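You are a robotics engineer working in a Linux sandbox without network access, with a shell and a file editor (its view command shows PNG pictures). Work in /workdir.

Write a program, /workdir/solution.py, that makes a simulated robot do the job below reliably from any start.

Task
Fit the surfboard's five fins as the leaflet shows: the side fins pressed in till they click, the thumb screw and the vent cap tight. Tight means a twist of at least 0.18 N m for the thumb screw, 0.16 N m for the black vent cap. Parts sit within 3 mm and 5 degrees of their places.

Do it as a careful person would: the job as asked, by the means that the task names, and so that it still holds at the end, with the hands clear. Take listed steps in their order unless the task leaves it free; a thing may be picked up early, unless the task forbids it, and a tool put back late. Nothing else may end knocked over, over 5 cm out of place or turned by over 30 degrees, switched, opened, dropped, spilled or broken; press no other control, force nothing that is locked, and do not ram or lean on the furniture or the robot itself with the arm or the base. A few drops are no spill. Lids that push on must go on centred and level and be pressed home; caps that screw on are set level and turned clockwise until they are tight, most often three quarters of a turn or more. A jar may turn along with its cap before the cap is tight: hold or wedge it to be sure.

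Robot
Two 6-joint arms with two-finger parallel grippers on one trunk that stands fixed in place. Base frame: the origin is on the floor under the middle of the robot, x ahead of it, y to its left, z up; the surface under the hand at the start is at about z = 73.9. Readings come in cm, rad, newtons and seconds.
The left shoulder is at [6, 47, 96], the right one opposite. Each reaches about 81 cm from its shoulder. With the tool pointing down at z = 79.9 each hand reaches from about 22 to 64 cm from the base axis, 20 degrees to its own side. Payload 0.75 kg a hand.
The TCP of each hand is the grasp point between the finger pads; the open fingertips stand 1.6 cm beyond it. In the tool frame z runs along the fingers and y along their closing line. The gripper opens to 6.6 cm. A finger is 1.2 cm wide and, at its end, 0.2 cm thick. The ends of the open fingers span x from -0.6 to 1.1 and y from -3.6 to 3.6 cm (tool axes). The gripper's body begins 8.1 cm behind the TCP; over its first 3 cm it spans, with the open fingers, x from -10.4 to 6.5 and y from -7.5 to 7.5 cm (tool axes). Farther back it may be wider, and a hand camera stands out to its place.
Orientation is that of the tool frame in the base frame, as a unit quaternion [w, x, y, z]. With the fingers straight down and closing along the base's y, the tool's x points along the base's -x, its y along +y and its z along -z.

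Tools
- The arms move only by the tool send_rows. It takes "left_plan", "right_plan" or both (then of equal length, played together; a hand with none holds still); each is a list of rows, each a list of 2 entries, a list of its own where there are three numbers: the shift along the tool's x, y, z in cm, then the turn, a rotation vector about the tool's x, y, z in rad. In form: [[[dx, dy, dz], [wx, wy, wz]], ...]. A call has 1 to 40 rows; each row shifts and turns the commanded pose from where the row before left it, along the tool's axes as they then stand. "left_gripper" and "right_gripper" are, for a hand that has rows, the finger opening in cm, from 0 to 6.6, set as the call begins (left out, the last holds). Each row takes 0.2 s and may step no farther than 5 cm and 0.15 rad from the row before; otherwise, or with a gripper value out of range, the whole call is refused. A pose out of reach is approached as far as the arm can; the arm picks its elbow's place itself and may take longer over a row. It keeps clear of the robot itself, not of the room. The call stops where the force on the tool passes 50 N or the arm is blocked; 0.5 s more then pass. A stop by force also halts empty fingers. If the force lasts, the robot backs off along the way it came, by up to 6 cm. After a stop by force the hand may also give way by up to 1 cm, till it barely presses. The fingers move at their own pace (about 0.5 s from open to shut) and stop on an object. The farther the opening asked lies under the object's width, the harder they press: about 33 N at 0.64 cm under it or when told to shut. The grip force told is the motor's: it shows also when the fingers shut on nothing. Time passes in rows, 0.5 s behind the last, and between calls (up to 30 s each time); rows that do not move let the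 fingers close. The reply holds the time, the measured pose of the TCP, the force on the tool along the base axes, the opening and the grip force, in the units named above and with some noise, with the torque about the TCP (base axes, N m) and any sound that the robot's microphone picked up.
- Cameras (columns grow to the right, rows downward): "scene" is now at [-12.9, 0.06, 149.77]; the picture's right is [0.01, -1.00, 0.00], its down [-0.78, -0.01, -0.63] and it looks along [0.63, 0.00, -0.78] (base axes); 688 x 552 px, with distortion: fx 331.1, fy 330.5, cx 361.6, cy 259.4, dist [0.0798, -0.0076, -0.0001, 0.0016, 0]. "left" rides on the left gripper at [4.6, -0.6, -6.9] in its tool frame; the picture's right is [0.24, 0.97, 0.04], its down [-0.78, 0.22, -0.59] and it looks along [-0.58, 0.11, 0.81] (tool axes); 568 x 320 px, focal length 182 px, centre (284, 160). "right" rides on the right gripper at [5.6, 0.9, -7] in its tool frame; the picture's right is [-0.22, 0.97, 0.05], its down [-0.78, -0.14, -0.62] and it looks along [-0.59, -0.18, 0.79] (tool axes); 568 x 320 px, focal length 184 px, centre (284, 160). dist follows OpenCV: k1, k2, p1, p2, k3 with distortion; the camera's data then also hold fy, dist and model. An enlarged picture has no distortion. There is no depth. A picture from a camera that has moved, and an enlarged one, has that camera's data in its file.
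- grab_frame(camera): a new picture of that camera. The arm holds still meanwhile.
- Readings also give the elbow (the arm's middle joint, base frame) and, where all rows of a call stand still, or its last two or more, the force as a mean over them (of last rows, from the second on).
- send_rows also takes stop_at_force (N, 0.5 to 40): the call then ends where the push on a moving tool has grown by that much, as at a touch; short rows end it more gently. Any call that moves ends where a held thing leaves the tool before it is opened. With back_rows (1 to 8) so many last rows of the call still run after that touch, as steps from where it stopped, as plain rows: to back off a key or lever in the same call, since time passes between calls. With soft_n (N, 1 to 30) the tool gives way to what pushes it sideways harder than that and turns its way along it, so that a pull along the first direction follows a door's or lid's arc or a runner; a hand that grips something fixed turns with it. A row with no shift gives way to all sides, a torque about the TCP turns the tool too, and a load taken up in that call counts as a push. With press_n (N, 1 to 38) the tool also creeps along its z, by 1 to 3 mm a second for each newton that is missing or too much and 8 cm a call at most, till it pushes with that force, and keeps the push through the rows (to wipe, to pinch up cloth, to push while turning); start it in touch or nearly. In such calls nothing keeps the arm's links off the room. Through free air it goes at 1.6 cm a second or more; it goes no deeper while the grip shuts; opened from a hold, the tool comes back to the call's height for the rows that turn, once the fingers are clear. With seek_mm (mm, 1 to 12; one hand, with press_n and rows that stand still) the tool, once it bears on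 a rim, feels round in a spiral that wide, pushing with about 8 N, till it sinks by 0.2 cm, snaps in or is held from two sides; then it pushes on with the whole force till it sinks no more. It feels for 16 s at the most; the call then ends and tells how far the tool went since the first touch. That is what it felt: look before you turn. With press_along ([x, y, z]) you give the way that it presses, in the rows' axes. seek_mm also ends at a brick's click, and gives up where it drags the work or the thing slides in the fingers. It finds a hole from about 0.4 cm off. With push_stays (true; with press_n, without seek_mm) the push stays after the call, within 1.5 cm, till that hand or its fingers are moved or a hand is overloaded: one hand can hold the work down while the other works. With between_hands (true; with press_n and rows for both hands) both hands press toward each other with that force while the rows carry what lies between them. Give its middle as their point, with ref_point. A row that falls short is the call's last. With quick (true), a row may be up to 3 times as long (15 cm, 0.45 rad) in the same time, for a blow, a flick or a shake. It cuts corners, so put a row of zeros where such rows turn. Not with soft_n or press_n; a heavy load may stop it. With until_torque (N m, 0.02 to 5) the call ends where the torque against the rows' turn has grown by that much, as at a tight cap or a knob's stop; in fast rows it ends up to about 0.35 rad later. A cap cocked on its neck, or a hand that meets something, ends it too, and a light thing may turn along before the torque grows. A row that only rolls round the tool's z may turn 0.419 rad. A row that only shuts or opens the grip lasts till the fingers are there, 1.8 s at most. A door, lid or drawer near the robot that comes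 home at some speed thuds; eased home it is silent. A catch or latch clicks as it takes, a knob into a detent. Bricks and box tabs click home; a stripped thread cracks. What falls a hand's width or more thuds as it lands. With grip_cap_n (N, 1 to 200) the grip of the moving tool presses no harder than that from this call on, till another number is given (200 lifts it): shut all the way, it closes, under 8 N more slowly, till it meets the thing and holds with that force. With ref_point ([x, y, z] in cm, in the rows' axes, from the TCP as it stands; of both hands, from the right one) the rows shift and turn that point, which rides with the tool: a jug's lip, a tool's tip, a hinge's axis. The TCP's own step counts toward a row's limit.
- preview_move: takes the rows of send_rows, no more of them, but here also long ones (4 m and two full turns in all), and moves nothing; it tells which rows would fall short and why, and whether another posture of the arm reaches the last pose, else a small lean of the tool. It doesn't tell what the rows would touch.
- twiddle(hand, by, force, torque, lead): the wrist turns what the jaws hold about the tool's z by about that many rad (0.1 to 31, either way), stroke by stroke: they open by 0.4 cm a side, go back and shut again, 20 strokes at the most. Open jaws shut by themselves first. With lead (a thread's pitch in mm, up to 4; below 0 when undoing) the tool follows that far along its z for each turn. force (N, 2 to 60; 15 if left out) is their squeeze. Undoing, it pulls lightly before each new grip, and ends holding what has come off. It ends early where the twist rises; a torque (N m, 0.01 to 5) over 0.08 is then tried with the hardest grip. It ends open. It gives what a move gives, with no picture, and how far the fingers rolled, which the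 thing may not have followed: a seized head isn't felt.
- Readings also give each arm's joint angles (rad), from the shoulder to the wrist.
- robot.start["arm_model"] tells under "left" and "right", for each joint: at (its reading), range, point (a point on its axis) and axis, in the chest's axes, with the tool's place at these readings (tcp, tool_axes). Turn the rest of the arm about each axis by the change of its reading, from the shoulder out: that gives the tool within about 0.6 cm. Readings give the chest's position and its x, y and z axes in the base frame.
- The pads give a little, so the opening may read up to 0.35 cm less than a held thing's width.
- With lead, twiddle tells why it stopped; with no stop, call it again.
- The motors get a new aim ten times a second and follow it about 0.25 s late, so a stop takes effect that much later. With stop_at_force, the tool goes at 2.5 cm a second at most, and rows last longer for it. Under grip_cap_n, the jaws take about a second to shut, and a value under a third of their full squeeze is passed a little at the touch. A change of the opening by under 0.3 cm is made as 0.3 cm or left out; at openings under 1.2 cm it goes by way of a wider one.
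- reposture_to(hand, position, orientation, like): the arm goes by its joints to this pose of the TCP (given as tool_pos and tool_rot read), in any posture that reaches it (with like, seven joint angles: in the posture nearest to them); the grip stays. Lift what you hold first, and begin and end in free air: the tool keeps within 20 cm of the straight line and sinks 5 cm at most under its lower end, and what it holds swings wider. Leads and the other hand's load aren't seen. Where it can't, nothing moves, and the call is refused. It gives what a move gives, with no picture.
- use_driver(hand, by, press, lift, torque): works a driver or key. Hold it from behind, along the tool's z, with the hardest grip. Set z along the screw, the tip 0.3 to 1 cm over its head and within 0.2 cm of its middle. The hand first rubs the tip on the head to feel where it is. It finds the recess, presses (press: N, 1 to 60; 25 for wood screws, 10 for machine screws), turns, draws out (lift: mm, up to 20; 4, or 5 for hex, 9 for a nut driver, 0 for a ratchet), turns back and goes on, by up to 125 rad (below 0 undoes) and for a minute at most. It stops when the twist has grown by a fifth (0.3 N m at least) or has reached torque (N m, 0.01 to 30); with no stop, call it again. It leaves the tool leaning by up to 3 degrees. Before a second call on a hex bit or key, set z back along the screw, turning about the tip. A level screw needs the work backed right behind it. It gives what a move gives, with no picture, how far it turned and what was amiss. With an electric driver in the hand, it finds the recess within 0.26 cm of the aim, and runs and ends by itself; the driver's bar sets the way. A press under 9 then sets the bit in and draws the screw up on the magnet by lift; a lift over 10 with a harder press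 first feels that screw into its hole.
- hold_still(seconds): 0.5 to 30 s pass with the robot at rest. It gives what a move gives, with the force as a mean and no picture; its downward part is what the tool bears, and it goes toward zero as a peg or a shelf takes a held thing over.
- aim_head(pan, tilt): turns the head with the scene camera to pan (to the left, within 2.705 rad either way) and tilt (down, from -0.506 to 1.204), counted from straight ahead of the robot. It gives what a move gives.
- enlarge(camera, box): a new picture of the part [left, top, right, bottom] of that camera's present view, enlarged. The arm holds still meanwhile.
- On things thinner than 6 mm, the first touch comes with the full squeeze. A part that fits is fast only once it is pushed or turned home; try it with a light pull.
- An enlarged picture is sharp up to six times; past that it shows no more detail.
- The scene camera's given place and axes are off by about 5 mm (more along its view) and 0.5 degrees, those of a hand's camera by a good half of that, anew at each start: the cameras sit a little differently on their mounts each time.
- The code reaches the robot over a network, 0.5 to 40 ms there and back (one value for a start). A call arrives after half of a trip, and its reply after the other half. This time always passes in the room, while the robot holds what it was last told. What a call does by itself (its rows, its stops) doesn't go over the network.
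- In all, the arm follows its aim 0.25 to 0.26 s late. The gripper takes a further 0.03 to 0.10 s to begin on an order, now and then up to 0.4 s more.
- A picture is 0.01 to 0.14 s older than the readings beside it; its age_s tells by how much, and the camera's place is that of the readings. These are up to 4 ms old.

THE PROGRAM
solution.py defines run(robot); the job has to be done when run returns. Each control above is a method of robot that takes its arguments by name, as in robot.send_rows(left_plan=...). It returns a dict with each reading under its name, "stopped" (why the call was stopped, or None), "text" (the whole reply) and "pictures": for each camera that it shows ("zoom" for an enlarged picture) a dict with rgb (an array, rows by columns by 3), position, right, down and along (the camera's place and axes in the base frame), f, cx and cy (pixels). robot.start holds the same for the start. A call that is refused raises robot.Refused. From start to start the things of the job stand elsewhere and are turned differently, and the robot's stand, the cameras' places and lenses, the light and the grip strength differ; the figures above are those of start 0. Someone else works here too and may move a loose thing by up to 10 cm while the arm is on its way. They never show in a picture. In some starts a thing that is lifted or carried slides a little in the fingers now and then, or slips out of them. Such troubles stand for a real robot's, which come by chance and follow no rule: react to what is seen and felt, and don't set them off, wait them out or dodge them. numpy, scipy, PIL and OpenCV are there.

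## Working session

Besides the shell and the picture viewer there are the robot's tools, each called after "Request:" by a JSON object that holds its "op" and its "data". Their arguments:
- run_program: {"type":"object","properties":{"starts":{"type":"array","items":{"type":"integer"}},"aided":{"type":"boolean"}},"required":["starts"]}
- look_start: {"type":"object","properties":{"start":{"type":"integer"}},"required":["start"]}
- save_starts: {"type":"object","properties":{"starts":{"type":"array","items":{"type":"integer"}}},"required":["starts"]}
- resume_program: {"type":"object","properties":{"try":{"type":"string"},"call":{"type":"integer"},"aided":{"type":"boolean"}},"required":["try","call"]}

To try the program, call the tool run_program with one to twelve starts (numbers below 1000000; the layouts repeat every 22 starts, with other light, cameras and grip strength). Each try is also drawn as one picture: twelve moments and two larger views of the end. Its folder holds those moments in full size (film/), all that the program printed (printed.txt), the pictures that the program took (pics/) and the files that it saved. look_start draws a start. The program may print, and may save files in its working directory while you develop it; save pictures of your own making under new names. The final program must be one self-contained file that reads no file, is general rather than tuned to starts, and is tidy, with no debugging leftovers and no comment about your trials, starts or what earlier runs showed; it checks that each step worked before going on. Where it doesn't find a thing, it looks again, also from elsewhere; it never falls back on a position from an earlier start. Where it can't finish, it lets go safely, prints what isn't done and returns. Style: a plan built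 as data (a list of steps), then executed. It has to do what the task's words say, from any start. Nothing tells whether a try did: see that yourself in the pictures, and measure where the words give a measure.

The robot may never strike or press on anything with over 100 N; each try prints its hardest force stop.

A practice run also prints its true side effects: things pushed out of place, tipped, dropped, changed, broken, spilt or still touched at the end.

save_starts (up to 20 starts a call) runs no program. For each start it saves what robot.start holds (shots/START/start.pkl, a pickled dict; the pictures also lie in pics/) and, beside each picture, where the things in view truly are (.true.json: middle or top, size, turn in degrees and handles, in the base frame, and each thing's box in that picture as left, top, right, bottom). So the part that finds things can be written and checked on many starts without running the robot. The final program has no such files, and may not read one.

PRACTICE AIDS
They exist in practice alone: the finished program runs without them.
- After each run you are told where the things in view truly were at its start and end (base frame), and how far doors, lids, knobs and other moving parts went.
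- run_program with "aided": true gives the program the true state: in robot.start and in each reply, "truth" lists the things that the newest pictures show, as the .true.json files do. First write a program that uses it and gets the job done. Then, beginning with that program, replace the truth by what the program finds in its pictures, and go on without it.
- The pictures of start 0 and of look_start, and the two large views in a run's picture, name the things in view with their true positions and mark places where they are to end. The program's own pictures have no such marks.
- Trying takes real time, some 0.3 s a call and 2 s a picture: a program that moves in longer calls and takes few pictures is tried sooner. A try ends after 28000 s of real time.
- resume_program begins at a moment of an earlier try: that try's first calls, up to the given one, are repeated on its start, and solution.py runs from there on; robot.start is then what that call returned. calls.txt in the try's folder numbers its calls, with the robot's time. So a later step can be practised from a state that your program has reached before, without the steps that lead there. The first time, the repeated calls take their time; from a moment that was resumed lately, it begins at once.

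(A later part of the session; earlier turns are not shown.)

```bash
cd /workdir; cat src/10_geom.py src/20_arm.py src/30_picture.py
```

```text
import contextlib
import itertools

import cv2
import numpy as np
from scipy.optimize import least_squares
from scipy.spatial.transform import Rotation

inv, norm, rad = np.linalg.inv, np.linalg.norm, np.radians
X, Y, Z = np.eye(3)


class Trouble(Exception):
    """A step did not work."""


class Missing(Trouble):
    """A thing is not where it was looked for."""


# ---------------------------------------------------------------- geometry

def turn(vector):
    return Rotation.from_rotvec(vector).as_matrix()


def frame(axes=np.eye(3), place=(0, 0, 0)):
    pose = np.eye(4)
    pose[:3, :3], pose[:3, 3] = axes, place
    return pose


def carry(pose, points):
    return np.asarray(points, float) @ pose[:3, :3].T + pose[:3, 3]


def shifted(pose, by):
    return frame(pose[:3, :3], pose[:3, 3] + by)


def nudged(pose, by):
    """The pose shifted by by[:3] and turned about its own origin by by[3:]."""
    return frame(turn(by[3:]) @ pose[:3, :3], pose[:3, 3] + by[:3])


def gap(start, goal):
    """The nudge that takes start to goal."""
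    spin = Rotation.from_matrix(goal[:3, :3] @ start[:3, :3].T).as_rotvec()
    return np.r_[goal[:3, 3] - start[:3, 3], spin]


def unit(vectors):
    return vectors / (norm(vectors, axis=-1, keepdims=True) + 1e-12)


def upright(place, yaw):
    return frame(turn(Z * yaw), place)


def yaw_of(pose):
    return np.arctan2(pose[1, 0], pose[0, 0])


def tilt_of(pose):
    return np.arccos(np.clip(pose[2, 2], -1, 1))


def hand_pose(place, yaw=0, lean=0, side=0):
    """Fingers down with the tool's x along yaw, then leant toward its x and y (degrees)."""
    down = np.diag([1., -1, -1])
    return frame(turn(Z * rad(yaw)) @ down @ turn(Y * rad(lean)) @ turn(-X * rad(side)), place)


def backed(pose, by):
    """The hand's pose drawn back along its fingers."""
    return shifted(pose, -by * pose[:3, 2])


# ---------------------------------------------------------------- the arms

def about(axis, angle):
    c, s = np.cos(angle), np.sin(angle)
    i, j = (axis + 1) % 3, (axis + 2) % 3
    axes = np.eye(3)
    axes[i, i], axes[i, j], axes[j, i], axes[j, j] = c, -s, s, c
    return axes


def gripper_lofts(opening):
    """Fingers, rail, body, camera mount and camera, each between two sections: x from, x to, y from, y to, z."""
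    half = opening / 2
    finger = np.array([(-.25, .9, half - .03, half + .2, 1.7), (-2.8, 2.5, half + .5, half + 2.8, -4.6),
                       (-2.2, 2.6, half + .5, half + 2.8, -7.3)])
    other = finger[:, [0, 1, 3, 2, 4]] * (1, 1, -1, -1, 1)
    return np.array([finger[:2], other[:2], finger[1:], other[1:],
                     [(-2, 2, -7.5, 7.5, -7.3), (-2.5, 2.5, -7.5, 7.5, -10.3)],
                     [(-4, 3, -3, 3, -8.3), (-3.3, 3.3, -3.3, 3.3, -26)],
                     [(-10.4, -9, -2.2, 2.2, -9), (-11.4, -4, -2.2, 2.2, -12.5)],
                     [(4.5, 6.5, -2, 2, -6.8), (2, 6.5, -2, 2, -9.4)]])


def corners(loft):
    return np.array([(x, y, z) for x0, x1, y0, y1, z in np.linspace(*loft, 3) for x in (x0, x1) for y in (y0, y1)])


def gripper_points(opening):
    """Points all over the gripper."""
    return np.array([(x, y, z) for loft in gripper_lofts(opening) for x0, x1, y0, y1, z in np.linspace(*loft, 4)
                     for x in np.linspace(x0, x1, 3) for y in np.linspace(y0, y1, 3)])


def clearance(hand, opening, points):
    """The distance from the gripper at that pose to the nearest point; below 0 where one is inside."""
    points, least = carry(inv(hand), points), np.inf
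    for front, back in gripper_lofts(opening):
        x0, x1, y0, y1 = (np.interp(points[:, 2], (back[4], front[4]), ends) for ends in zip(back[:4], front[:4]))
        beyond = np.array([np.maximum(low - values, values - high)
                           for values, low, high in zip(points.T, (x0, y0, back[4]), (x1, y1, front[4]))])
        least = min(least, (norm(np.maximum(beyond, 0), axis=0) + np.minimum(beyond.max(0), 0)).min())
    return least


class Arm:
    """Kinematics, calibration and motion of one arm. Poses are true ones unless called read."""

    JOINTS = [0, 1, 3, 4, 5, 6]
    PLAY = np.array([3, 13, 9, 4.5, 4, 3]) * 1e-3     # a command leads its joint by this
    END_MARGIN = np.array([.1, .075, .24, .12, .1, .12])
    STIFFNESS = np.array([230, 250, 230, 80, 100, 20])  # N m for each rad
    STILL = [[0, 0, 0], [0, 0, 0]]

    def __init__(self, link, side):
        self.link, self.side = link, side
        model = link.robot.start["arm_model"][side]
        chest = np.array(link.robot.start["chest position"])
        points = np.array(model["point"])[self.JOINTS] + chest
        upper = points[2] - points[1]
        self.shoulder, self.sign = points[1], np.sign(model["axis"][0][2])
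        self.upper, self.fore = norm(upper), norm(points[4] - points[2])
        self.hand = norm(model["tcp"] + chest - points[4])
        outward = about(2, self.sign * model["at"][0]) @ X
        self.crook = np.arctan2(upper @ outward, upper[2]) - model["at"][1]
        low, high = np.array(model["range"])[self.JOINTS].T
        self.low, self.high = low + self.END_MARGIN, high - self.END_MARGIN
        self.low[1] = -.7               # farther back the upper arm meets the robot's stand
        self.offset, self.flex = np.zeros(6), np.zeros(6)
        self.eye = inv(self.read_pose()) @ Picture(side, link.robot.start["pictures"][side]).pose
        self.local = np.zeros(6)        # what the last look near here found amiss
        self.command = self.joints()    # the commanded joint angles, which lead the read ones
        self.load = np.zeros(6)         # the part of that lead which presses on something
        self.play = self.PLAY           # as learnt so far
        self.slid = np.zeros(6)         # the way in which each joint last moved slowly

    def reading(self, name):
        return self.link.state[f"{self.side}_{name}"]

    def read_pose(self):
        w, x, y, z = self.reading("tool_rot")
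        return frame(Rotation.from_quat([x, y, z, w]).as_matrix(), self.reading("tool_pos"))

    def joints(self):
        pose = self.read_pose()
        angles = np.array(self.reading("joint angles"))[self.JOINTS]
        weights = np.repeat([1 / .02, 1 / .0006], 3)
        slope = self.jacobian(angles) * weights[:, None]
        miss = gap(self.forward(angles), pose) * weights
        return angles + np.linalg.solve(slope.T @ slope + np.eye(6) / .001 ** 2, slope.T @ miss)

    def chain(self, q):
        """The tool's pose, and a point and the direction of each joint's axis."""
        waist = about(2, self.sign * q[0])
        fore = waist @ about(1, q[1] + q[2])
        rolled = fore @ about(2, self.sign * q[3])
        hand = rolled @ about(1, q[4]) @ about(2, self.sign * q[5])
        elbow = self.shoulder + waist @ about(1, q[1] + self.crook) @ Z * self.upper
        wrist = elbow + fore[:, 2] * self.fore
        points = np.array([self.shoulder, self.shoulder, elbow, wrist, wrist, wrist])
        axes = np.array([self.sign * Z, waist[:, 1], waist[:, 1], self.sign * fore[:, 2],
                         rolled[:, 1], self.sign * hand[:, 2]])
        return frame(hand, wrist + hand[:, 2] * self.hand), points, axes

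    def forward(self, q):
        return self.chain(q)[0]

    def jacobian(self, q):
        tool, points, axes = self.chain(q)
        return np.r_[np.cross(axes, tool[:3, 3] - points).T, axes.T]

    def weight_torques(self, q):
        """Rough torques (N m) that the links' weight puts on the joints."""
        tool, points, axes = self.chain(q)
        shoulder, elbow, wrist = points[1:4]
        middles = np.array([.3 * shoulder + .7 * elbow, .37 * elbow + .63 * wrist,
                            .48 * wrist + .52 * tool[:3, 3] - tool[:3, 0]])
        borne = np.array([[1, 1, 1]] * 2 + [[0, 1, 1]] + [[0, 0, 1]] * 3) * [.8, .73, .72]
        moments = borne @ middles - borne.sum(1)[:, None] * points
        return .0981 * (moments[:, 0] * axes[:, 1] - moments[:, 1] * axes[:, 0])

    def inverse(self, pose):
        """Joint angles for a pose, elbow up; a pose beyond reach gives the stretched arm."""
        wrist = pose[:3, 3] - pose[:3, 2] * self.hand - self.shoulder
        heading = np.arctan2(wrist[1], wrist[0])
        cosine = (wrist @ wrist - self.upper ** 2 - self.fore ** 2) / (2 * self.upper * self.fore)
        bend = np.arccos(np.clip(cosine, -1, 1))
        slope = np.arctan2(norm(wrist[:2]), wrist[2]) - np.arctan2(
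            self.fore * np.sin(bend), self.upper + self.fore * np.cos(bend))
        rest = (about(2, heading) @ about(1, slope + bend)).T @ pose[:3, :3]
        return np.array([self.sign * heading, slope - self.crook, bend + self.crook,
                         self.sign * np.arctan2(rest[1, 2], rest[0, 2]),
                         np.arccos(np.clip(rest[2, 2], -1, 1)),
                         self.sign * np.arctan2(rest[2, 1], -rest[2, 0])])

    def hidden(self, q):
        """By how much the joints truly stand beyond their readings."""
        return self.offset + self.flex * self.weight_torques(q)

    def pose(self):
        q = self.joints()
        return nudged(self.forward(q + self.hidden(q)), self.local)

    def joints_for(self, pose):
        q = self.inverse(nudged(pose, -self.local))
        return q - self.hidden(q)

    def outward(self, pose):
        return unit((pose[:3, 3] - self.hand * pose[:3, 2] - self.shoulder) * [1, 1, 0])

    def leeway(self, *poses, spare=.5):
        """The least angle left to any joint's end at the poses, moved spare cm outward; below 0 is out of reach."""
        q = np.array([self.joints_for(shifted(pose, spare * self.outward(pose))) for pose in poses])
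        return min((q - self.low).min(), (self.high - q).min(), q[:, 4].min() - .15)

    def reachable(self, pose, leeway=.05, spare=.5, most=25.):
        """The pose, drawn toward the shoulder as far as is needed to reach it."""
        nearer = (shifted(pose, -by * self.outward(pose)) for by in most * np.linspace(0, 1, 30) ** 2)
        return next((each for each in nearer if self.leeway(each, spare=spare) > leeway), pose)

    def line_to(self, start, goal, count=40):
        """The joint angles along a straight line, or None if the arm cannot follow it."""
        way = gap(start, goal)
        path = np.array([self.joints_for(nudged(start, way * share)) for share in np.linspace(0, 1, count)])
        allowed = np.clip(path, self.low, self.high)
        beyond = abs(path - allowed).max(1)
        if beyond.max() < max(beyond[0], beyond[-1]) + .01 and abs(np.diff(path, axis=0)).max() < 1:
            return allowed

    def path_to(self, goal, step):
        """Joint angles row by row, easing in and out: along a straight line if the arm can follow one."""
        path = self.line_to(self.pose(), goal)
        if path is None:
            path = np.linspace(self.joints(), np.clip(self.joints_for(goal), self.low, self.high), 10)
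        ways = np.array([gap(*pair) for pair in itertools.pairwise(map(self.forward, path))])
        efforts = norm(ways[:, :3], axis=1), 28 * norm(ways[:, 3:], axis=1), 14 * abs(np.diff(path, axis=0)).max(1)
        lengths = np.r_[0, np.cumsum(np.max(efforts, 0) + 1e-9)] / step
        rows = np.arange(1, np.ceil(lengths[-1] + 2 * min(1, lengths[-1] / 3)) + 1)
        pace = np.minimum(np.minimum(rows, rows[::-1]), 3)
        return np.array([np.interp(lengths[-1] * np.cumsum(pace) / pace.sum(), lengths, q) for q in path.T]).T

    def drive(self, commands, grip=None, **options):
        """Send rows that take the commanded joint angles through commands; tell whether all ran."""
        commands = [self.command, *np.clip(commands, self.low - .01, self.high + .01)]
        rows = []
        for before, after in itertools.pairwise(map(self.forward, commands)):
            way = gap(before, after)
            count = int(max(norm(way[:3]) / 4.8, norm(way[3:]) / .145)) + 1
            for k in range(count):
                axes = nudged(before, way * k / count)[:3, :3]
                rows.append((way.reshape(2, 3) @ axes / count).tolist())
        if grip is not None:
            options[f"{self.side}_gripper"] = float(grip)
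        for k in range(0, len(rows), 40):
            reply = self.link.act("send_rows", **{f"{self.side}_plan": rows[k:k + 40]}, **options)
            stopped = reply["stopped"] or ""
            if stopped or "out of reach" in reply["text"]:
                self.command, self.load = self.joints(), np.zeros(6)
                if "left the tool" in stopped:
                    raise Trouble(f"something has slipped out of the {self.side} hand")
                if stopped and "torque" not in stopped:
                    raise Trouble(f"the {self.side} arm has met something")
                return False
        self.command = commands[-1]
        return True

    def follow(self, path, grip=None, load=None):
        """Take the read joint angles through path, leading each joint by what its friction needs.

        load is a further lead that makes the tool press. In free air a joint that has moved
        slowly is taken to lead by just its play, and one that has turned back tells that play."""
        first, free = self.joints(), load is None and not self.load.any()
        lead = self.command - first if free else np.clip(self.command - first - self.load, -self.play, self.play)
        path = [*path, *[path[-1]] * (0 if free else 3 - len(path))]
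        loads = np.linspace(self.load, np.zeros(6) if load is None else load, 4)
        commands, ways = [], np.zeros(6)
        for k, (before, q) in enumerate(itertools.pairwise([first, *path])):
            way = np.sign(q - before) * (abs(q - before) * len(path) > .0008)
            lead = np.where(way, way * np.clip(way * lead, self.play, 1.5 * self.play), lead)
            ways = np.where(way, way, ways)
            commands.append(q + lead + loads[min(k + 1, 3)])
        self.load = loads[-1]
        done = self.drive(commands, grip)
        last = self.joints()
        moved, lead = last - first, self.command - last
        slid = ways * (done & free & (ways * moved > .001) & (abs(moved).max() < .04 * len(path)))
        learnt = self.play + .15 * (slid * self.slid < 0) * (slid * lead - self.play)
        self.play = np.clip(learnt, self.PLAY / 3, self.PLAY * 3)
        self.slid = np.where(abs(moved) > .001, slid, self.slid)
        lead = np.where(slid, (lead + slid * self.play) / 2, lead)
        self.command = last + (np.clip(lead, -self.play, self.play) if free and abs(moved).max() > .1 else lead)
        return done

    def move(self, goal, step=3., grip=None, within=None):
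        """Move through free air; with within (cm), correct till the tool is that close."""
        goal = self.reachable(goal, 0, 0, 1.5)
        done = self.follow(self.path_to(goal, step), grip)
        for _ in range(5 if within else 0):
            miss = gap(self.pose(), goal)
            if not done or max(norm(miss[:3]), 6 * norm(miss[3:])) < within:
                break
            done = self.move(goal, .5)
        return done

    def travel(self, goal, over, grip=None, step=3.):
        """Go to goal by way of that height."""
        for pose in (self.pose(), goal):
            if pose[2, 3] < over - 1:
                self.move(self.reachable(shifted(pose, Z * (over - pose[2, 3])), 0), step)
        self.local = np.zeros(6)
        return self.move(goal, min(step, 2.), grip)

    def bear(self, goals, force, point):
        """Move through the poses while bearing down with that force at the point."""
        q = self.joints()
        q += self.hidden(q)
        wrench = np.r_[-Z, np.cross(point - self.forward(q)[:3, 3], -Z)] * force / 100
        path = np.clip([self.joints_for(goal) for goal in goals], self.low, self.high)
        return self.follow(path, load=self.jacobian(q).T @ wrench / self.STIFFNESS)

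    def roll_to(self, angle, pivot, step=.14, rest=0, **options):
        """Turn the last joint to the angle, round a point given in the tool frame, then rest for some rows."""
        start, middle = self.command, carry(self.forward(self.command), pivot)
        rolled = np.linspace(start, np.r_[start[:5], angle], int(abs(angle - start[5]) / step) + 2)[1:]
        commands = [self.inverse(shifted(pose, middle - carry(pose, pivot))) for pose in map(self.forward, rolled)]
        return self.drive(commands + commands[-1:] * rest, **options)

    def relax(self, force=0):
        """Stop pressing, all but that force downward."""
        q, self.load = self.joints(), np.zeros(6)
        self.drive(np.linspace(self.command, q - force / 100 * self.jacobian(q)[2] / self.STIFFNESS, 4)[1:])

    def grip(self, width):
        """Set the opening and tell what it comes to."""
        self.link.act("send_rows", **{f"{self.side}_plan": [self.STILL] * 4,
                                      f"{self.side}_gripper": float(width)})
        return self.reading("width")


class Link:
    """The robot, its newest readings and the number of clicks it has heard."""

    def __init__(self, robot):
        self.robot, self.state, self.clicks = robot, dict(robot.start), 0

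    def call(self, control, **arguments):
        try:
            reply = getattr(self.robot, control)(**arguments)
        except self.robot.Refused as refusal:
            raise Trouble(f"{control} was refused: {refusal}") from refusal
        self.clicks += "snap" in reply["text"] or "click" in reply["text"]
        return reply

    def act(self, control, **arguments):
        reply = self.call(control, **arguments)
        self.state.update(reply)
        return reply

    def picture(self, camera, box=None):
        if box is None:
            return Picture(camera, self.call("grab_frame", camera=camera)["pictures"][camera])
        return Picture(camera, self.call("enlarge", camera=camera, box=box)["pictures"]["zoom"])


# ---------------------------------------------------------------- pictures

class Picture:
    """A picture and its camera; pose is the camera's, as told at first and corrected later."""

    def __init__(self, camera, data):
        self.camera, self.rgb = camera, np.array(data["rgb"], np.float32, order="C")
        left, _, right = np.linalg.svd(np.array([data["right"], data["down"], data["along"]]).T)
        self.told = self.pose = frame(left @ right, data["position"])
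        self.focal = np.array([data["f"], data.get("fy", data["f"])])
        self.centre = np.array([data["cx"], data["cy"]]) - .5
        self.dist = data.get("dist")
        self.size = np.array(self.rgb.shape[1::-1])

    def pixels(self, seen):
        """Pixels of points given in the camera's frame."""
        flat = seen[..., :2] / np.maximum(seen[..., 2:], .05)
        if self.dist is not None:
            k1, k2, p1, p2, k3 = self.dist
            square = np.minimum((flat ** 2).sum(-1, keepdims=True), 3)
            flat = (flat * (1 + square * (k1 + square * (k2 + square * k3))
                            + 2 * (flat @ [p2, p1])[..., None]) + square * [p2, p1])
        return flat * self.focal + self.centre

    def project(self, points):
        return self.pixels((points - self.pose[:3, 3]) @ self.pose[:3, :3])

    def rays(self, pixels):
        flat = (pixels - self.centre) / self.focal
        return unit(np.concatenate([flat, np.ones_like(flat[..., :1])], -1) @ self.pose[:3, :3].T)

    def slopes(self, points):
        """How the points' pixels change as the points move: n by 2 by 3."""
        steps = self.project(points[:, None] + .01 * np.eye(3)) - self.project(points)[:, None]
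        return steps.transpose(0, 2, 1) / .01

    def box_round(self, points, most=6.):
        """The box to enlarge so that it shows the points."""
        pixels = np.clip(self.project(points), 0, self.size)
        low, high = pixels.min(0), pixels.max(0)
        half = self.size / 2 * np.clip(((high - low) / self.size).max(), 1 / most, .98)
        middle = np.clip((low + high) / 2, half, self.size - half - 1)
        return [int(value) for value in (*(middle - half), *(middle + half))]

    def hide(self, points):
        """Blank what the hull of the points covers."""
        seen = carry(inv(self.pose), points)
        pixels = self.pixels(seen[seen[:, 2] > .5]).round().astype(np.int32)
        if len(pixels) > 2:
            cv2.fillConvexPoly(self.rgb, cv2.convexHull(pixels), (np.nan,) * 3)


def sample(image, pixels):
    """The image's values at the pixels; not a number outside it."""
    flat = np.clip(pixels.reshape(-1, 2), -9, 9999).astype(np.float32)
    block = np.resize(flat, (len(flat) // 1024 + 1, 1024, 2))
    values = cv2.remap(image, block, None, cv2.INTER_LINEAR, borderValue=(np.nan,) * 4)
    return values.reshape(-1, *image.shape[2:])[:len(flat)].reshape(pixels.shape[:-1] + image.shape[2:])


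def blurred(image, sigma):
    return cv2.GaussianBlur(image.astype(np.float32), (0, 0), sigma)


def find_edges(picture, points, normals, reach, fitting):
    """Seek each outline point's edge across the outline, up to reach cm away.

    fitting(inside, outside) rates the colours on both sides from 0 to 1. Gives which points
    have an edge, the edges' pixels and the directions sought in."""
    slopes, starts = picture.slopes(points), picture.project(points)
    sight = points - picture.pose[:3, 3]
    along = unit(np.einsum("nij,nj->ni", slopes, np.cross(sight, normals)))
    across = along[:, ::-1] * [1, -1]
    per_cm = np.einsum("ni,nij,nj->n", across, slopes, normals)
    across *= np.sign(per_cm)[:, None]
    span = np.clip(reach * picture.focal[0] / norm(sight, axis=1), 2, 70)
    steps = np.arange(-np.ceil(span.max()) - 5, np.ceil(span.max()) + 5.1, .5)
    lines = starts[:, None] + steps[:, None] * across[:, None]
    colours = sum(sample(picture.rgb, lines + k * along[:, None]) for k in (-1, 0, 1)) / 3
    inside, outside = colours[:, 2:-14], colours[:, 14:-2]
    change = np.nan_to_num(norm(colours[:, 10:-6] - colours[:, 6:-10], axis=2))
    peak = (change >= np.roll(change, 1, 1)) & (change >= np.roll(change, -1, 1))
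    near = np.maximum(1 - .6 * (steps[8:-8] / span[:, None]) ** 2, 0) * (abs(steps[8:-8]) <= span[:, None])
    fit = np.nan_to_num(fitting(inside, outside))
    score = peak * (fit > .3) * (change > 8) * fit * np.sqrt(change) * near
    rows, best = np.arange(len(points)), score.argmax(1)
    window = colours[rows[:, None], best[:, None] + np.arange(3, 14)]
    first, jump = window[:, :2].mean(1), window[:, -2:].mean(1) - window[:, :2].mean(1)
    share = np.einsum("nkc,nc->nk", window[:, 2:-2] - first[:, None], jump) / ((jump ** 2).sum(1) + 1)[:, None]
    fine = 1.75 - np.clip(share, -.2, 1.2).sum(1) / 2
    found = (score[rows, best] > 0) & (abs(fine) < 1.2) & (sight @ picture.pose[:3, 2] > .5)
    return found, starts + (steps[best + 8] + fine)[:, None] * across, across


class Body:
    """Something whose pose is fitted, expected near a pose with a spread (cm and rad) on its axes."""

    def __init__(self, shape, pose, spread=None):
        self.shape, self.pose, self.expected = shape, pose, pose
        self.spread = None if spread is None else np.repeat(spread, 6 // len(spread))
        self.seen, self.doubt = {}, None


def fit_outlines(pictures, bodies, reaches, camera_spread=None):
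    """Move the free bodies, and the cameras named in camera_spread, till outlines lie on edges.

    Each body's seen then holds, by camera, the share of its outline that lies on an edge, and
    doubt its pose's covariance. Gives the free cameras as bodies."""
    cameras = {p.camera: Body(None, p.pose, camera_spread[p.camera])
               for p in pictures if p.camera in (camera_spread or {})}
    free = [body for body in (*bodies, *cameras.values()) if body.spread is not None]
    column = {body: slice(6 * k, 6 * k + 6) for k, body in enumerate(free)}
    prior = np.zeros((6 * len(free),) * 2)
    for body in free:
        axes = np.kron(np.eye(2), body.expected[:3, :3])
        prior[column[body], column[body]] = axes @ np.diag(body.spread ** -2.) @ axes.T
    for reach in reaches:
        matches = []
        for picture, body in itertools.product(pictures, bodies):
            points, normals = body.shape.outline(carry(inv(body.pose), picture.pose[:3, 3]))
            found, edges, across = find_edges(picture, carry(body.pose, points), normals @ body.pose[:3, :3].T,
                                              reach, body.shape.fitting)
            matches.append((picture, body, points[found], edges[found], across[found], len(points)))
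        for attempt in range(5):
            normal = prior.copy()
            pull = prior @ np.concatenate([gap(body.pose, body.expected) for body in free])
            for body in bodies:
                body.seen = {}
            for picture, body, points, edges, across, count in matches:
                places = carry(body.pose, points)
                slope = np.einsum("ni,nij->nj", across, picture.slopes(places))
                miss = ((edges - picture.project(places)) * across).sum(1)
                per_cm = picture.focal[0] / norm(places - picture.pose[:3, 3], axis=1)
                noise = np.hypot(.4, body.shape.ROUGH * per_cm)
                tolerance = np.maximum(noise, reach * per_cm * .5 * .7 ** attempt)
                weight = .15 / noise ** 2 / (1 + (miss / tolerance / 1.5) ** 2) ** 2
                slopes = np.zeros((len(points), len(prior)))
                for mover, sign in ((body, 1), (cameras.get(picture.camera), -1)):
                    if mover in column:
                        slopes[:, column[mover]] = sign * np.c_[slope, np.cross(places - mover.pose[:3, 3], slope)]
                normal += slopes.T @ (slopes * weight[:, None])
                pull += slopes.T @ (miss * weight)
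                share = (abs(miss) < 2.5 * noise).sum() / count
                body.seen[picture.camera] = max(share, body.seen.get(picture.camera, 0))
            doubt = inv(normal)
            for body in free:
                body.pose = nudged(body.pose, (doubt @ pull)[column[body]])
                body.doubt = doubt[column[body], column[body]]
            for picture in pictures:
                if picture.camera in cameras:
                    picture.pose = cameras[picture.camera].pose
    return cameras
```

```bash
cd /workdir; cat src/35_board.py src/37_shapes.py src/40_rig.py
```

```text
# ---------------------------------------------------------------- the things' shapes
# Measures are in cm at size 1. A thing's x points to the board's tail and its z up.

class Boxes:
    """The black boxes in the board's face; the origin is the middle of the centre fin's."""

    ROUGH = .01
    HEIGHT = 9.2        # of the face over the bench
    PLACES = {"centre": (0, 0, 12.8, 2.27), "screw": (-10, 0, 2.27, 1.97), "vent": (-23.5, 0, 2.76, 2.46),
              "far rear": (-4.5, 11.2, 6.45, 2.02), "near rear": (-4.5, -11.2, 6.45, 2.02),
              "far front": (-17.5, 15, 8.47, 2.02), "near front": (-17.5, -15, 8.47, 2.02)}
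    HALF_WIDTHS = [(-90, 25), (-28, 22), (-10, 19), (0, 16), (7, 13), (12.8, 10)]

    def __init__(self, size):
        points, normals = [], []
        for (x, y, length, width), sign in itertools.product(self.PLACES.values(), (1, -1)):
            for t in np.linspace(.3 - length / 2, length / 2 - .3, int(length / .35)):
                points.append((x + t, y + sign * width / 2, 0))
                normals.append(sign * Y)
            for t in np.array([-.8, -.6, -.4, .4, .6, .8]) * width / 2:
                points.append((x + sign * length / 2, y + t, 0))
                normals.append(sign * X)
        self.points, self.normals = size * np.array(points), np.array(normals)

    def outline(self, eye):
        along = np.cross(Z, self.normals)
        normals = unit(np.cross(self.points - eye, along))
        return self.points, normals * np.sign((normals * self.normals).sum(1))[:, None]

    @staticmethod
    def fitting(inside, outside):
        face = np.percentile(np.nan_to_num(outside[..., 1]), 85)
        return 1. * ((outside[..., 1] > np.maximum(1.4 * inside[..., 1] + 15, .55 * face))
                     & (outside[..., 1] > .95 * outside[..., 0]) & (inside[..., 0] < 1.4 * inside[..., 2] + 12))

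    def contrast(self, picture, poses):
        """How well the boxes show, for each of the board's poses in the camera's frame."""
        green = blurred(picture.rgb[..., 1], 1.2)
        sides = [sample(green, picture.pixels((self.points[::3] + k * self.normals[::3])
                                              @ poses[:, :3, :3].transpose(0, 2, 1) + poses[:, None, :3, 3]))
                 for k in (-.6, .6, -2.9)]
        return np.nan_to_num(np.minimum(sides[1], sides[2]) - sides[0]).clip(-10, 80).mean(1)


def rim(line, across, half, radius=0., step=.3):
    """Both edges of a slab's rim: rows of place, outward normal, face normal and rounding."""
    rows = []
    for start, end in itertools.pairwise(np.asarray(line, float)):
        outward, count = unit(np.cross(end - start, across)), int(norm(end - start) / step) + 1
        for k, side in itertools.product(range(count), (1, -1)):
            place = start + (end - start) * (k + .5) / count - radius * outward + side * (half - radius) * across
            rows.append([*place, *outward, *(side * across), radius])
    return rows


def ring(middle, radius, count=24):
    angles = np.linspace(0, 2 * np.pi, count + 1)[:, None]
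    return middle + radius / np.cos(np.pi / count) * (np.cos(angles) * X + np.sin(angles) * Y)


def ramp(values, zero, one):
    return np.clip((values - zero) / (one - zero), 0, 1)


def weighted_median(values, weights):
    order = np.argsort(values)
    return values[order[np.searchsorted(np.cumsum(weights[order]), weights.sum() / 2)]]


def hue_purity_light(colours):
    red, green, blue = np.moveaxis(colours, -1, 0)
    light = colours.max(-1)
    hue = np.degrees(np.arctan2(3 ** .5 * (green - blue), 2 * red - green - blue))
    return hue, (light - colours.min(-1)) / (light + 8), light


class Solid:
    """A shape given by its edges. CREASES tells whether edges inside its outline show too."""

    ROUGH, CREASES = .02, False

    def __init__(self, name, size, edges):
        self.name, self.size = name, size
        edges = np.array(edges)
        self.points, self.rounding = size * edges[:, :3], size * edges[:, 9]
        self.outward, self.faces = edges[:, 3:6], edges[:, 6:9]

    def outline(self, eye):
        """The points of the outline seen from eye, and their normals across the view."""
        rim_seen, face_seen = (((eye - self.points) * normals).sum(1) - self.rounding
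                               for normals in (self.outward, self.faces))
        shown = (rim_seen * face_seen < 0) | (self.CREASES & (face_seen > 0))
        normals = unit(np.cross(eye - self.points, np.cross(self.outward, self.faces)))
        normals *= np.sign((normals * (self.outward + (rim_seen * face_seen < 0)[:, None] * self.faces)).sum(1))[:, None]
        return (self.points + self.rounding[:, None] * normals)[shown], normals[shown]

    def fitting(self, inside, outside):
        return ramp(norm(inside - outside, axis=-1), 4, 24)


class Fin(Solid):
    """The origin is the middle of the tab's top."""

    # The blade's outline from the foot of its leading edge on, in shares of its base and height.
    BLADE = np.array([(-.491, 0), (-.128, .56), (-.065, .646), (.018, .726), (.113, .791), (.51, .988),
                      (.574, 1.001), (.649, .986), (.736, .927), (.735, .882), (.581, .742), (.523, .658),
                      (.454, .462), (.436, .376), (.436, .278), (.488, 0)])
    # Base, height, thickness, and the tab's length, depth and thickness.
    KINDS = {"red": [12.63, 13.33, .79, 11.07, 1.58, .65], "orange": [10.89, 11.06, .645, 6.9, 1.4, .45],
             "yellow": [8.24, 8.4, .645, 4.9, 1.4, .45]}
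    HUES = {"red": (-25, 15), "orange": (5, 32), "yellow": (35, 65)}
    PLATE = -11, -5.1, .89, .38     # of the red fin: from, to, half width, thickness

    def __init__(self, name, size, seated=False):
        base, height, thick, length, depth, tab = self.KINDS[name]
        end = 0 if seated else length / 2
        edges = rim(np.insert([(-end, 0), *(self.BLADE * (base, height)), (end, 0)], 1, 0, 1), Y, thick / 2, .19)
        if not seated:
            foot = np.array([(1, 0, -.1), (1, 0, -1), (-1, 0, -1), (-1, 0, -.1)]) * (length / 2, 0, depth)
            edges += rim(foot, Y, tab / 2, .1, .2)
        if name == "red":
            front, back, half, plate = self.PLATE
            sides = np.array([(back, half), (front, half), (front, -half), (back, -half)])
            edges += rim(np.insert(sides, 2, plate / 2, 1), Z, plate / 2, .03)
        super().__init__(name, size, edges)
        self.base, self.height, self.thick, self.depth = size * np.array([base, height, thick, depth])
        self.seated, self.title = seated, f"{name} fin"

    def spot(self, along, up):
        return np.array([along * self.base, 0, up * self.height])

    def filled(self):
        """Points all over the fin."""
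        return np.linspace(self.points[::3], self.spot(.15, .4), 3, endpoint=False).reshape(-1, 3)

    def likeness(self, colours):
        hue, purity, light = hue_purity_light(colours)
        return ramp(abs(hue - np.clip(hue, *self.HUES[self.name])), 7, 0) * ramp(purity, .35, .9) * ramp(light, 25, 90)

    def fitting(self, inside, outside):
        """Colours are rated against the fin's own, which is the commonest fin-like one inside."""
        inner = np.nan_to_num(inside[:, :inside.shape[1] // 2 + 1]).reshape(-1, 3)
        weights = self.likeness(inner) ** 2
        own_hue, own_purity, _ = (weighted_median(values, weights) for values in hue_purity_light(inner))

        def rating(colours):
            hue, purity, light = hue_purity_light(colours)
            return ramp(abs(hue - own_hue), 22, 6) * ramp(purity / (own_purity + .01), .15, .9) * ramp(light, 25, 70)

        return ramp(rating(inside) - rating(outside), 0, .4)


class Knob(Solid):
    """The thumb screw or the vent cap; the origin is the middle of its head."""

    ROUGH = .04
    # The head's radius and height, how far below its middle the tip is, and that middle over the holder's top.
    KINDS = {"screw": [1.22, 1.25, 2.58, 1.18], "vent": [1.38, 1.38, 1.9, .82]}
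    TITLES = {"screw": "thumb screw", "vent": "vent cap"}

    def __init__(self, name, size):
        radius, height = self.KINDS[name][:2]
        super().__init__(name, size, rim(ring(0 * Z, radius, 36), Z, height / 2, .05))
        self.radius, self.height, self.depth, self.stored = size * np.array(self.KINDS[name])
        self.CREASES, self.thick, self.title = name == "screw", 2 * self.radius, self.TITLES[name]

    def likeness(self, colours):
        _, purity, light = hue_purity_light(colours)
        return ramp(light, 110, 60) if self.name == "vent" else ramp(purity, .4, .2)

    def fitting(self, inside, outside):
        if self.name == "screw":
            return super().fitting(inside, outside)
        return ramp(outside.max(-1) / (inside.max(-1) + 5), 1.1, 2) * ramp(inside.max(-1), 150, 90)


class Block(Solid):
    """The screw holder; the origin is the middle of its top, with the vent cap toward x."""

    CREASES = True
    LENGTH, WIDTH, HEIGHT = 12, 5, 2.4
    SEATS = {"screw": -3, "vent": 3}

    def __init__(self, size):
        half = np.array([self.LENGTH, self.WIDTH, self.HEIGHT]) / 2
        edges = rim(half * [(1, 1, -1), (-1, 1, -1), (-1, -1, -1), (1, -1, -1), (1, 1, -1)], Z, half[2])
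        for end in ([(-1, 0, -2), (-1, 0, 0)], [(1, 0, 0), (1, 0, -2)]):
            edges += rim(half * end, Y, half[1])
        super().__init__("screw holder", size, edges)
        self.thick, self.depth, self.title = size * self.WIDTH, size * self.HEIGHT, self.name
        self.colour = None      # of its top, once it has been seen

    def likeness(self, colours):
        return ramp(norm(colours - self.colour, axis=-1), 60, 10)

    def fitting(self, inside, outside):
        wooden = ramp((inside[..., 0] - inside[..., 2]) / (inside.max(-1) + 8), .08, .22)
        return wooden * super().fitting(inside, outside)


def search(parts, pictures, places, turns, margin=.4):
    """For each turn of a group of shapes with their poses, its score and pose at the best place; the best first."""
    views = [(shape, seat, picture, blurred(shape.likeness(picture.rgb), 1.))
             for (shape, seat), picture in itertools.product(parts, pictures)]

    def scores(axes, spots, count, apart):
        total = 0
        for shape, seat, picture, likeness in views:
            pose = frame(axes) @ seat
            points, normals = shape.outline(carry(inv(pose), picture.pose[:3, 3] - spots.mean(0)))
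            some = np.linspace(0, len(points) - 1, count + 2).astype(int)[1:-1]
            inside, outside = (sample(likeness, picture.project(carry(pose, (points + k * normals)[some]) + spots[:, None]))
                               for k in (-apart, apart))
            total = total + np.nan_to_num(inside - outside).mean(1) / len(views)
        return total

    found = []
    for axes in turns:
        likely = places[np.argsort(scores(axes, places, 8, 1.5 * margin))[-100:]]
        fine = scores(axes, likely, 40, margin)
        found.append((fine.max(), frame(axes, likely[fine.argmax()])))
    return sorted(found, key=lambda each: -each[0])


def grid(low, high, height, cell):
    xs, ys = (np.arange(a, b + 1e-6, cell) for a, b in zip(low, high))
    return np.stack(np.broadcast_arrays(xs[:, None], ys, height), -1)


# ---------------------------------------------------------------- calibration

BENCH_HEIGHT = 73.9


class Rig:
    """Both arms and the head camera, calibrated against the boxes of the strapped-down board."""

    # Stations from which a hand looks at the board: the place from the centre box, yaw, lean, side.
    STATIONS = {
        "left": [((-8, 12, 19), 180, 0, 0), ((-3, 15, 18), 130, 10, 0), ((0, 17, 17), 90, 0, 0),
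                 ((-6, 14, 17), 180, 5, -30), ((-3, 12, 15), -130, 20, 0), ((-2, 14, 18), -90, 15, 0),
                 ((2, 18, 14), -90, 55, 0), ((6, 18, 13), -90, 35, -15), ((-7, 14, 11), -90, 35, 0)],
        "right": [((-15, -21, 22), -135, 0, 0), ((-11, -17, 21), -90, -10, 0), ((-9, -18, 23), 180, 0, 25),
                  ((-8, -16, 24), 135, 45, 15), ((-6, -13, 25), 90, 75, 0), ((-3, -12, 22), 90, 55, 0),
                  ((-7, -14, 24), 80, 62, -15)]}

    def __init__(self, robot):
        self.link = Link(robot)
        self.left, self.right = Arm(self.link, "left"), Arm(self.link, "right")
        self.arms = {"left": self.left, "right": self.right}
        self.views = {side: Picture(side, robot.start["pictures"][side]) for side in self.arms}
        self.told_eyes = {side: arm.eye for side, arm in self.arms.items()}
        self.size, self.board, self.head = 1., None, None
        self.sightings, self.errors = [], np.zeros(47)
        self.carried = None

    def look(self, camera, points=None, most=6.):
        """A picture, enlarged round the points if any, with the camera's calibrated pose."""
        pose = self.head if camera == "scene" else self.arms[camera].pose() @ self.arms[camera].eye
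        self.views[camera].pose = pose
        picture = self.link.picture(camera, None if points is None else self.views[camera].box_round(points, most))
        picture.pose = pose
        return picture

    def without_hands(self, picture):
        """The picture with the grippers' fingers blanked; for the head camera, all their parts."""
        for side, arm in self.arms.items():
            for loft in gripper_lofts(arm.reading("width"))[:4 if side == picture.camera else None]:
                if picture.camera in ("scene", side):
                    picture.hide(carry(arm.pose(), corners(loft)))
        return picture

    def measure(self, body, where, arm=None, reaches=(.8, .5, .3, .15), least=.42, guesses=()):
        """Fit the body to new pictures of the head and the arm; give its pose and correct the arm's.

        If it fits badly where it is expected, the guesses are tried as its poses too."""
        points = carry(body.pose, body.shape.points)
        pictures = [self.look("scene", np.r_[points + 1.5, points - 1.5])]
        if arm:
            pictures.append(self.without_hands(self.look(arm.side)))
        eye, fits = pictures[-1].pose, []
        for guess in (body.pose, *guesses):
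            body.pose, body.expected, pictures[-1].pose = guess, guess, eye
            fit_outlines(pictures, [body, Body(Boxes(self.size), self.board)], reaches, arm and {arm.side: (.15, .004)})
            fits.append((sum(body.seen.values()) + .1 * (not fits), max(body.seen.values()), body.pose, pictures[-1].pose))
            if fits[-1][1] > .75:
                break
        _, seen, pose, eye = max(fits, key=lambda fit: fit[0])
        if seen < least:
            raise Missing(f"the {body.shape.title} is not to be seen {where}")
        if arm:
            arm.local = arm.local + gap(arm.pose(), eye @ inv(arm.eye))
        return pose

    def park(self, arm):
        """Take the hand up and out of the head camera's view of the work."""
        arm.travel(hand_pose(arm.shoulder + [24, 6, 12], 180), BENCH_HEIGHT + 29)

    def peer(self, arm, place):
        """Hold the hand high up so that its camera looks at the place."""
        way = (place - arm.shoulder)[:2]
        slant = np.clip(1.2 * (norm(way) - 38), 0, 42)
        sight = hand_pose(np.r_[place[:2], self.bench + 6], np.degrees(np.arctan2(-way[1], -way[0])), -slant)
        arm.move(arm.reachable(backed(sight, 24 / np.cos(rad(slant))) @ frame(turn(rad(10) * Y))), grip=6.6)

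    def surveys(self, points):
        """A picture of the points from the head and, if more is asked for, one from the right hand."""
        yield self.without_hands(self.look("scene", points))
        self.peer(self.right, points.mean(0))
        picture = self.without_hands(self.look("right"))
        self.park(self.right)
        yield picture

    def other(self, arm):
        return self.left if arm is self.right else self.right

    def draw_back(self):
        """Take each hand that carries nothing off the work."""
        if self.carried and not self.carried.is_in(self.carried.arm):
            self.carried.put(self.carried.pose)
            self.carried = None
        for arm in self.arms.values():
            arm.relax()
            if not self.carried or self.carried.arm is not arm:
                if arm.reading("width") > .3:
                    arm.grip(min(6.6, arm.reading("width") + 1.3))
                arm.move(arm.reachable(backed(arm.pose(), 5), 0), 1.)
                self.park(arm)

    def find_board(self):
        for arm in self.arms.values():
            self.park(arm)
        for pan, tilt in ((.1, .85), (.4, .8), (-.2, .8)):
            self.link.act("aim_head", pan=pan, tilt=tilt)
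            view = self.views["scene"] = self.link.picture("scene")
            self.head = view.told
            self.size, self.board = self.search_board(view)
            boxes = Boxes(self.size)
            picture = self.look("scene", carry(self.board, 1.15 * boxes.points + X))
            board = Body(boxes, self.board, (2, 2, 4, .01, .01, .1))
            fit_outlines([picture], [board], (1, .7, .4, .2))
            if board.seen["scene"] > .6:
                self.sight("scene", [picture], board.pose)
                self.first_board, self.first_size = self.board, self.size
                return self.adjust()
        raise Trouble("the board's fin boxes are not to be seen")

    @staticmethod
    def search_board(view, cell=.35):
        """Match the boxes' pattern against the dark marks in a view from above."""
        plan = grid((15, -25), (90, 80), BENCH_HEIGHT + Boxes.HEIGHT, cell)
        green = np.nan_to_num(sample(view.rgb, view.project(plan))[..., 1])
        dark = cv2.morphologyEx(green, cv2.MORPH_BLACKHAT, np.ones((13, 13)))
        span = np.arange(-66, 67) * cell
        offsets = np.stack(np.broadcast_arrays(span[:, None], span, 0.), -1)
        best = (-1,)
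        for size, yaw in itertools.product(np.arange(.86, 1.15, .025), rad(np.arange(-120, -59, 2))):
            spots = offsets @ turn(Z * yaw) / size - 9 * X
            pattern = sum((abs(spots[..., 0] - x) < length / 2) & (abs(spots[..., 1] - y) < width / 2)
                          for x, y, length, width in Boxes.PLACES.values())
            _, score, _, (column, row) = cv2.minMaxLoc(
                cv2.matchTemplate(dark, pattern.astype(np.float32), cv2.TM_CCOEFF_NORMED))
            if score > best[0]:
                best = score, size, upright(plan[row + 66, column + 66], yaw) @ frame(place=9 * size * X)
        return best[1:]

    def sight(self, camera, pictures, board_pose):
        """Note where the pictures put their camera against the board, if they show enough of it."""
        board = Body(Boxes(self.size), board_pose)
        fit_outlines(pictures, [board], (1, .8, .5), {camera: (1, .05)})
        eye = fit_outlines(pictures, [board], (.4, .25, .12), {camera: (3, .1)})[camera]
        if board.seen[camera] < .3:
            return False
        pose = inv(board_pose) @ eye.pose
        pose[:3, 3] /= self.size
        doubt = eye.doubt + np.diag(np.repeat([.04, .002], 3) ** 2) * (camera in self.arms)
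        joints = self.arms[camera].joints() if camera in self.arms else None
        self.sightings.append((camera, joints, pose, np.linalg.cholesky(inv(doubt)).T))
        return True

    def adjust(self):
        """Fit the board's pose and size and the errors of cameras and joints to all sightings."""
        per_arm = np.r_[.015, .015, .015, .05, .05, .05, 1e-5, .001, .002, .015, .015, 1e-5, [.2] * 3, [.003] * 3]
        spread = np.r_[5, 5, 5, .2, .1, .3, .3, .5, [.005] * 3, per_arm, per_arm]

        def take(errors):
            values = errors * spread
            self.board = nudged(self.first_board, np.r_[values[:3], 0, 0, values[3]])
            self.size = self.first_size * (1 + values[4])
            self.head = self.views["scene"].told @ nudged(frame(), values[5:11])
            for (side, arm), own in zip(self.arms.items(), values[11:].reshape(2, 3, 6)):
                arm.offset, arm.flex, arm.eye = own[0], own[1], nudged(self.told_eyes[side], own[2])

        def misfit(errors):
            take(errors)
            misses = [errors, [(self.bench - BENCH_HEIGHT) / .8]]
            for camera, joints, pose, weights in self.sightings:
                arm = self.arms.get(camera)
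                expected = arm.forward(joints + arm.hidden(joints)) @ arm.eye if arm else self.head
                miss = weights @ gap(expected, self.board @ frame(pose[:3, :3], pose[:3, 3] * self.size))
                misses.append(miss / (1 + miss @ miss / 25) ** .3)
            return np.concatenate(misses)

        self.errors = least_squares(misfit, self.errors, ftol=1e-4, max_nfev=25).x
        take(self.errors)

    @property
    def bench(self):
        return self.board[2, 3] - Boxes.HEIGHT * self.size

    def seat(self, name):
        """The pose of a box's mouth."""
        return self.board @ frame(place=self.size * np.r_[Boxes.PLACES[name][:2], 0])

    def over_board(self, points, margin=0.):
        """Which points lie over or under the board, widened by the margin."""
        x, y, _ = carry(inv(self.board), points).T
        return abs(y) - margin < self.size * np.interp((x - margin) / self.size, *np.transpose(Boxes.HALF_WIDTHS), right=-99)

    def calibrate(self, side):
        """Look at the board from several stations and learn how the arm's readings are off."""
        arm, count = self.arms[side], 0
        for place, *angles in self.STATIONS[side]:
            pose = arm.reachable(hand_pose(self.board[:3, 3] + place, *angles), .1)
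            if arm.leeway(pose) < .05:
                continue
            arm.move(pose, grip=6.6)
            if self.sight_board(arm):
                count += 1
                if count in (1, 3):
                    self.adjust()
        if count < 4:
            raise Trouble(f"the {side} hand's camera does not find the board")
        self.adjust()
        self.park(arm)

    def sight_board(self, arm):
        boxes, picture = Boxes(self.size), self.without_hands(self.look(arm.side))
        swings = rad(list(itertools.product(np.arange(-11, 11.1, 1), np.arange(-11, 11.1, 1), np.arange(-8, 9, 2))))
        turned = np.tile(np.eye(4), (len(swings), 1, 1))
        turned[:, :3, :3] = turn(swings)
        best = turned[boxes.contrast(picture, turned @ inv(picture.pose) @ self.board).argmax()]
        seeming = carry(picture.pose @ best @ inv(picture.pose) @ self.board, 1.1 * boxes.points + X)
        pictures, box = [picture], picture.box_round(seeming)
        if box[2] - box[0] < .6 * picture.size[0]:
            pictures.append(self.without_hands(self.look(arm.side, seeming)))
        for each in pictures:
            each.pose = each.pose @ inv(best)
        return self.sight(arm.side, pictures, self.board)
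```

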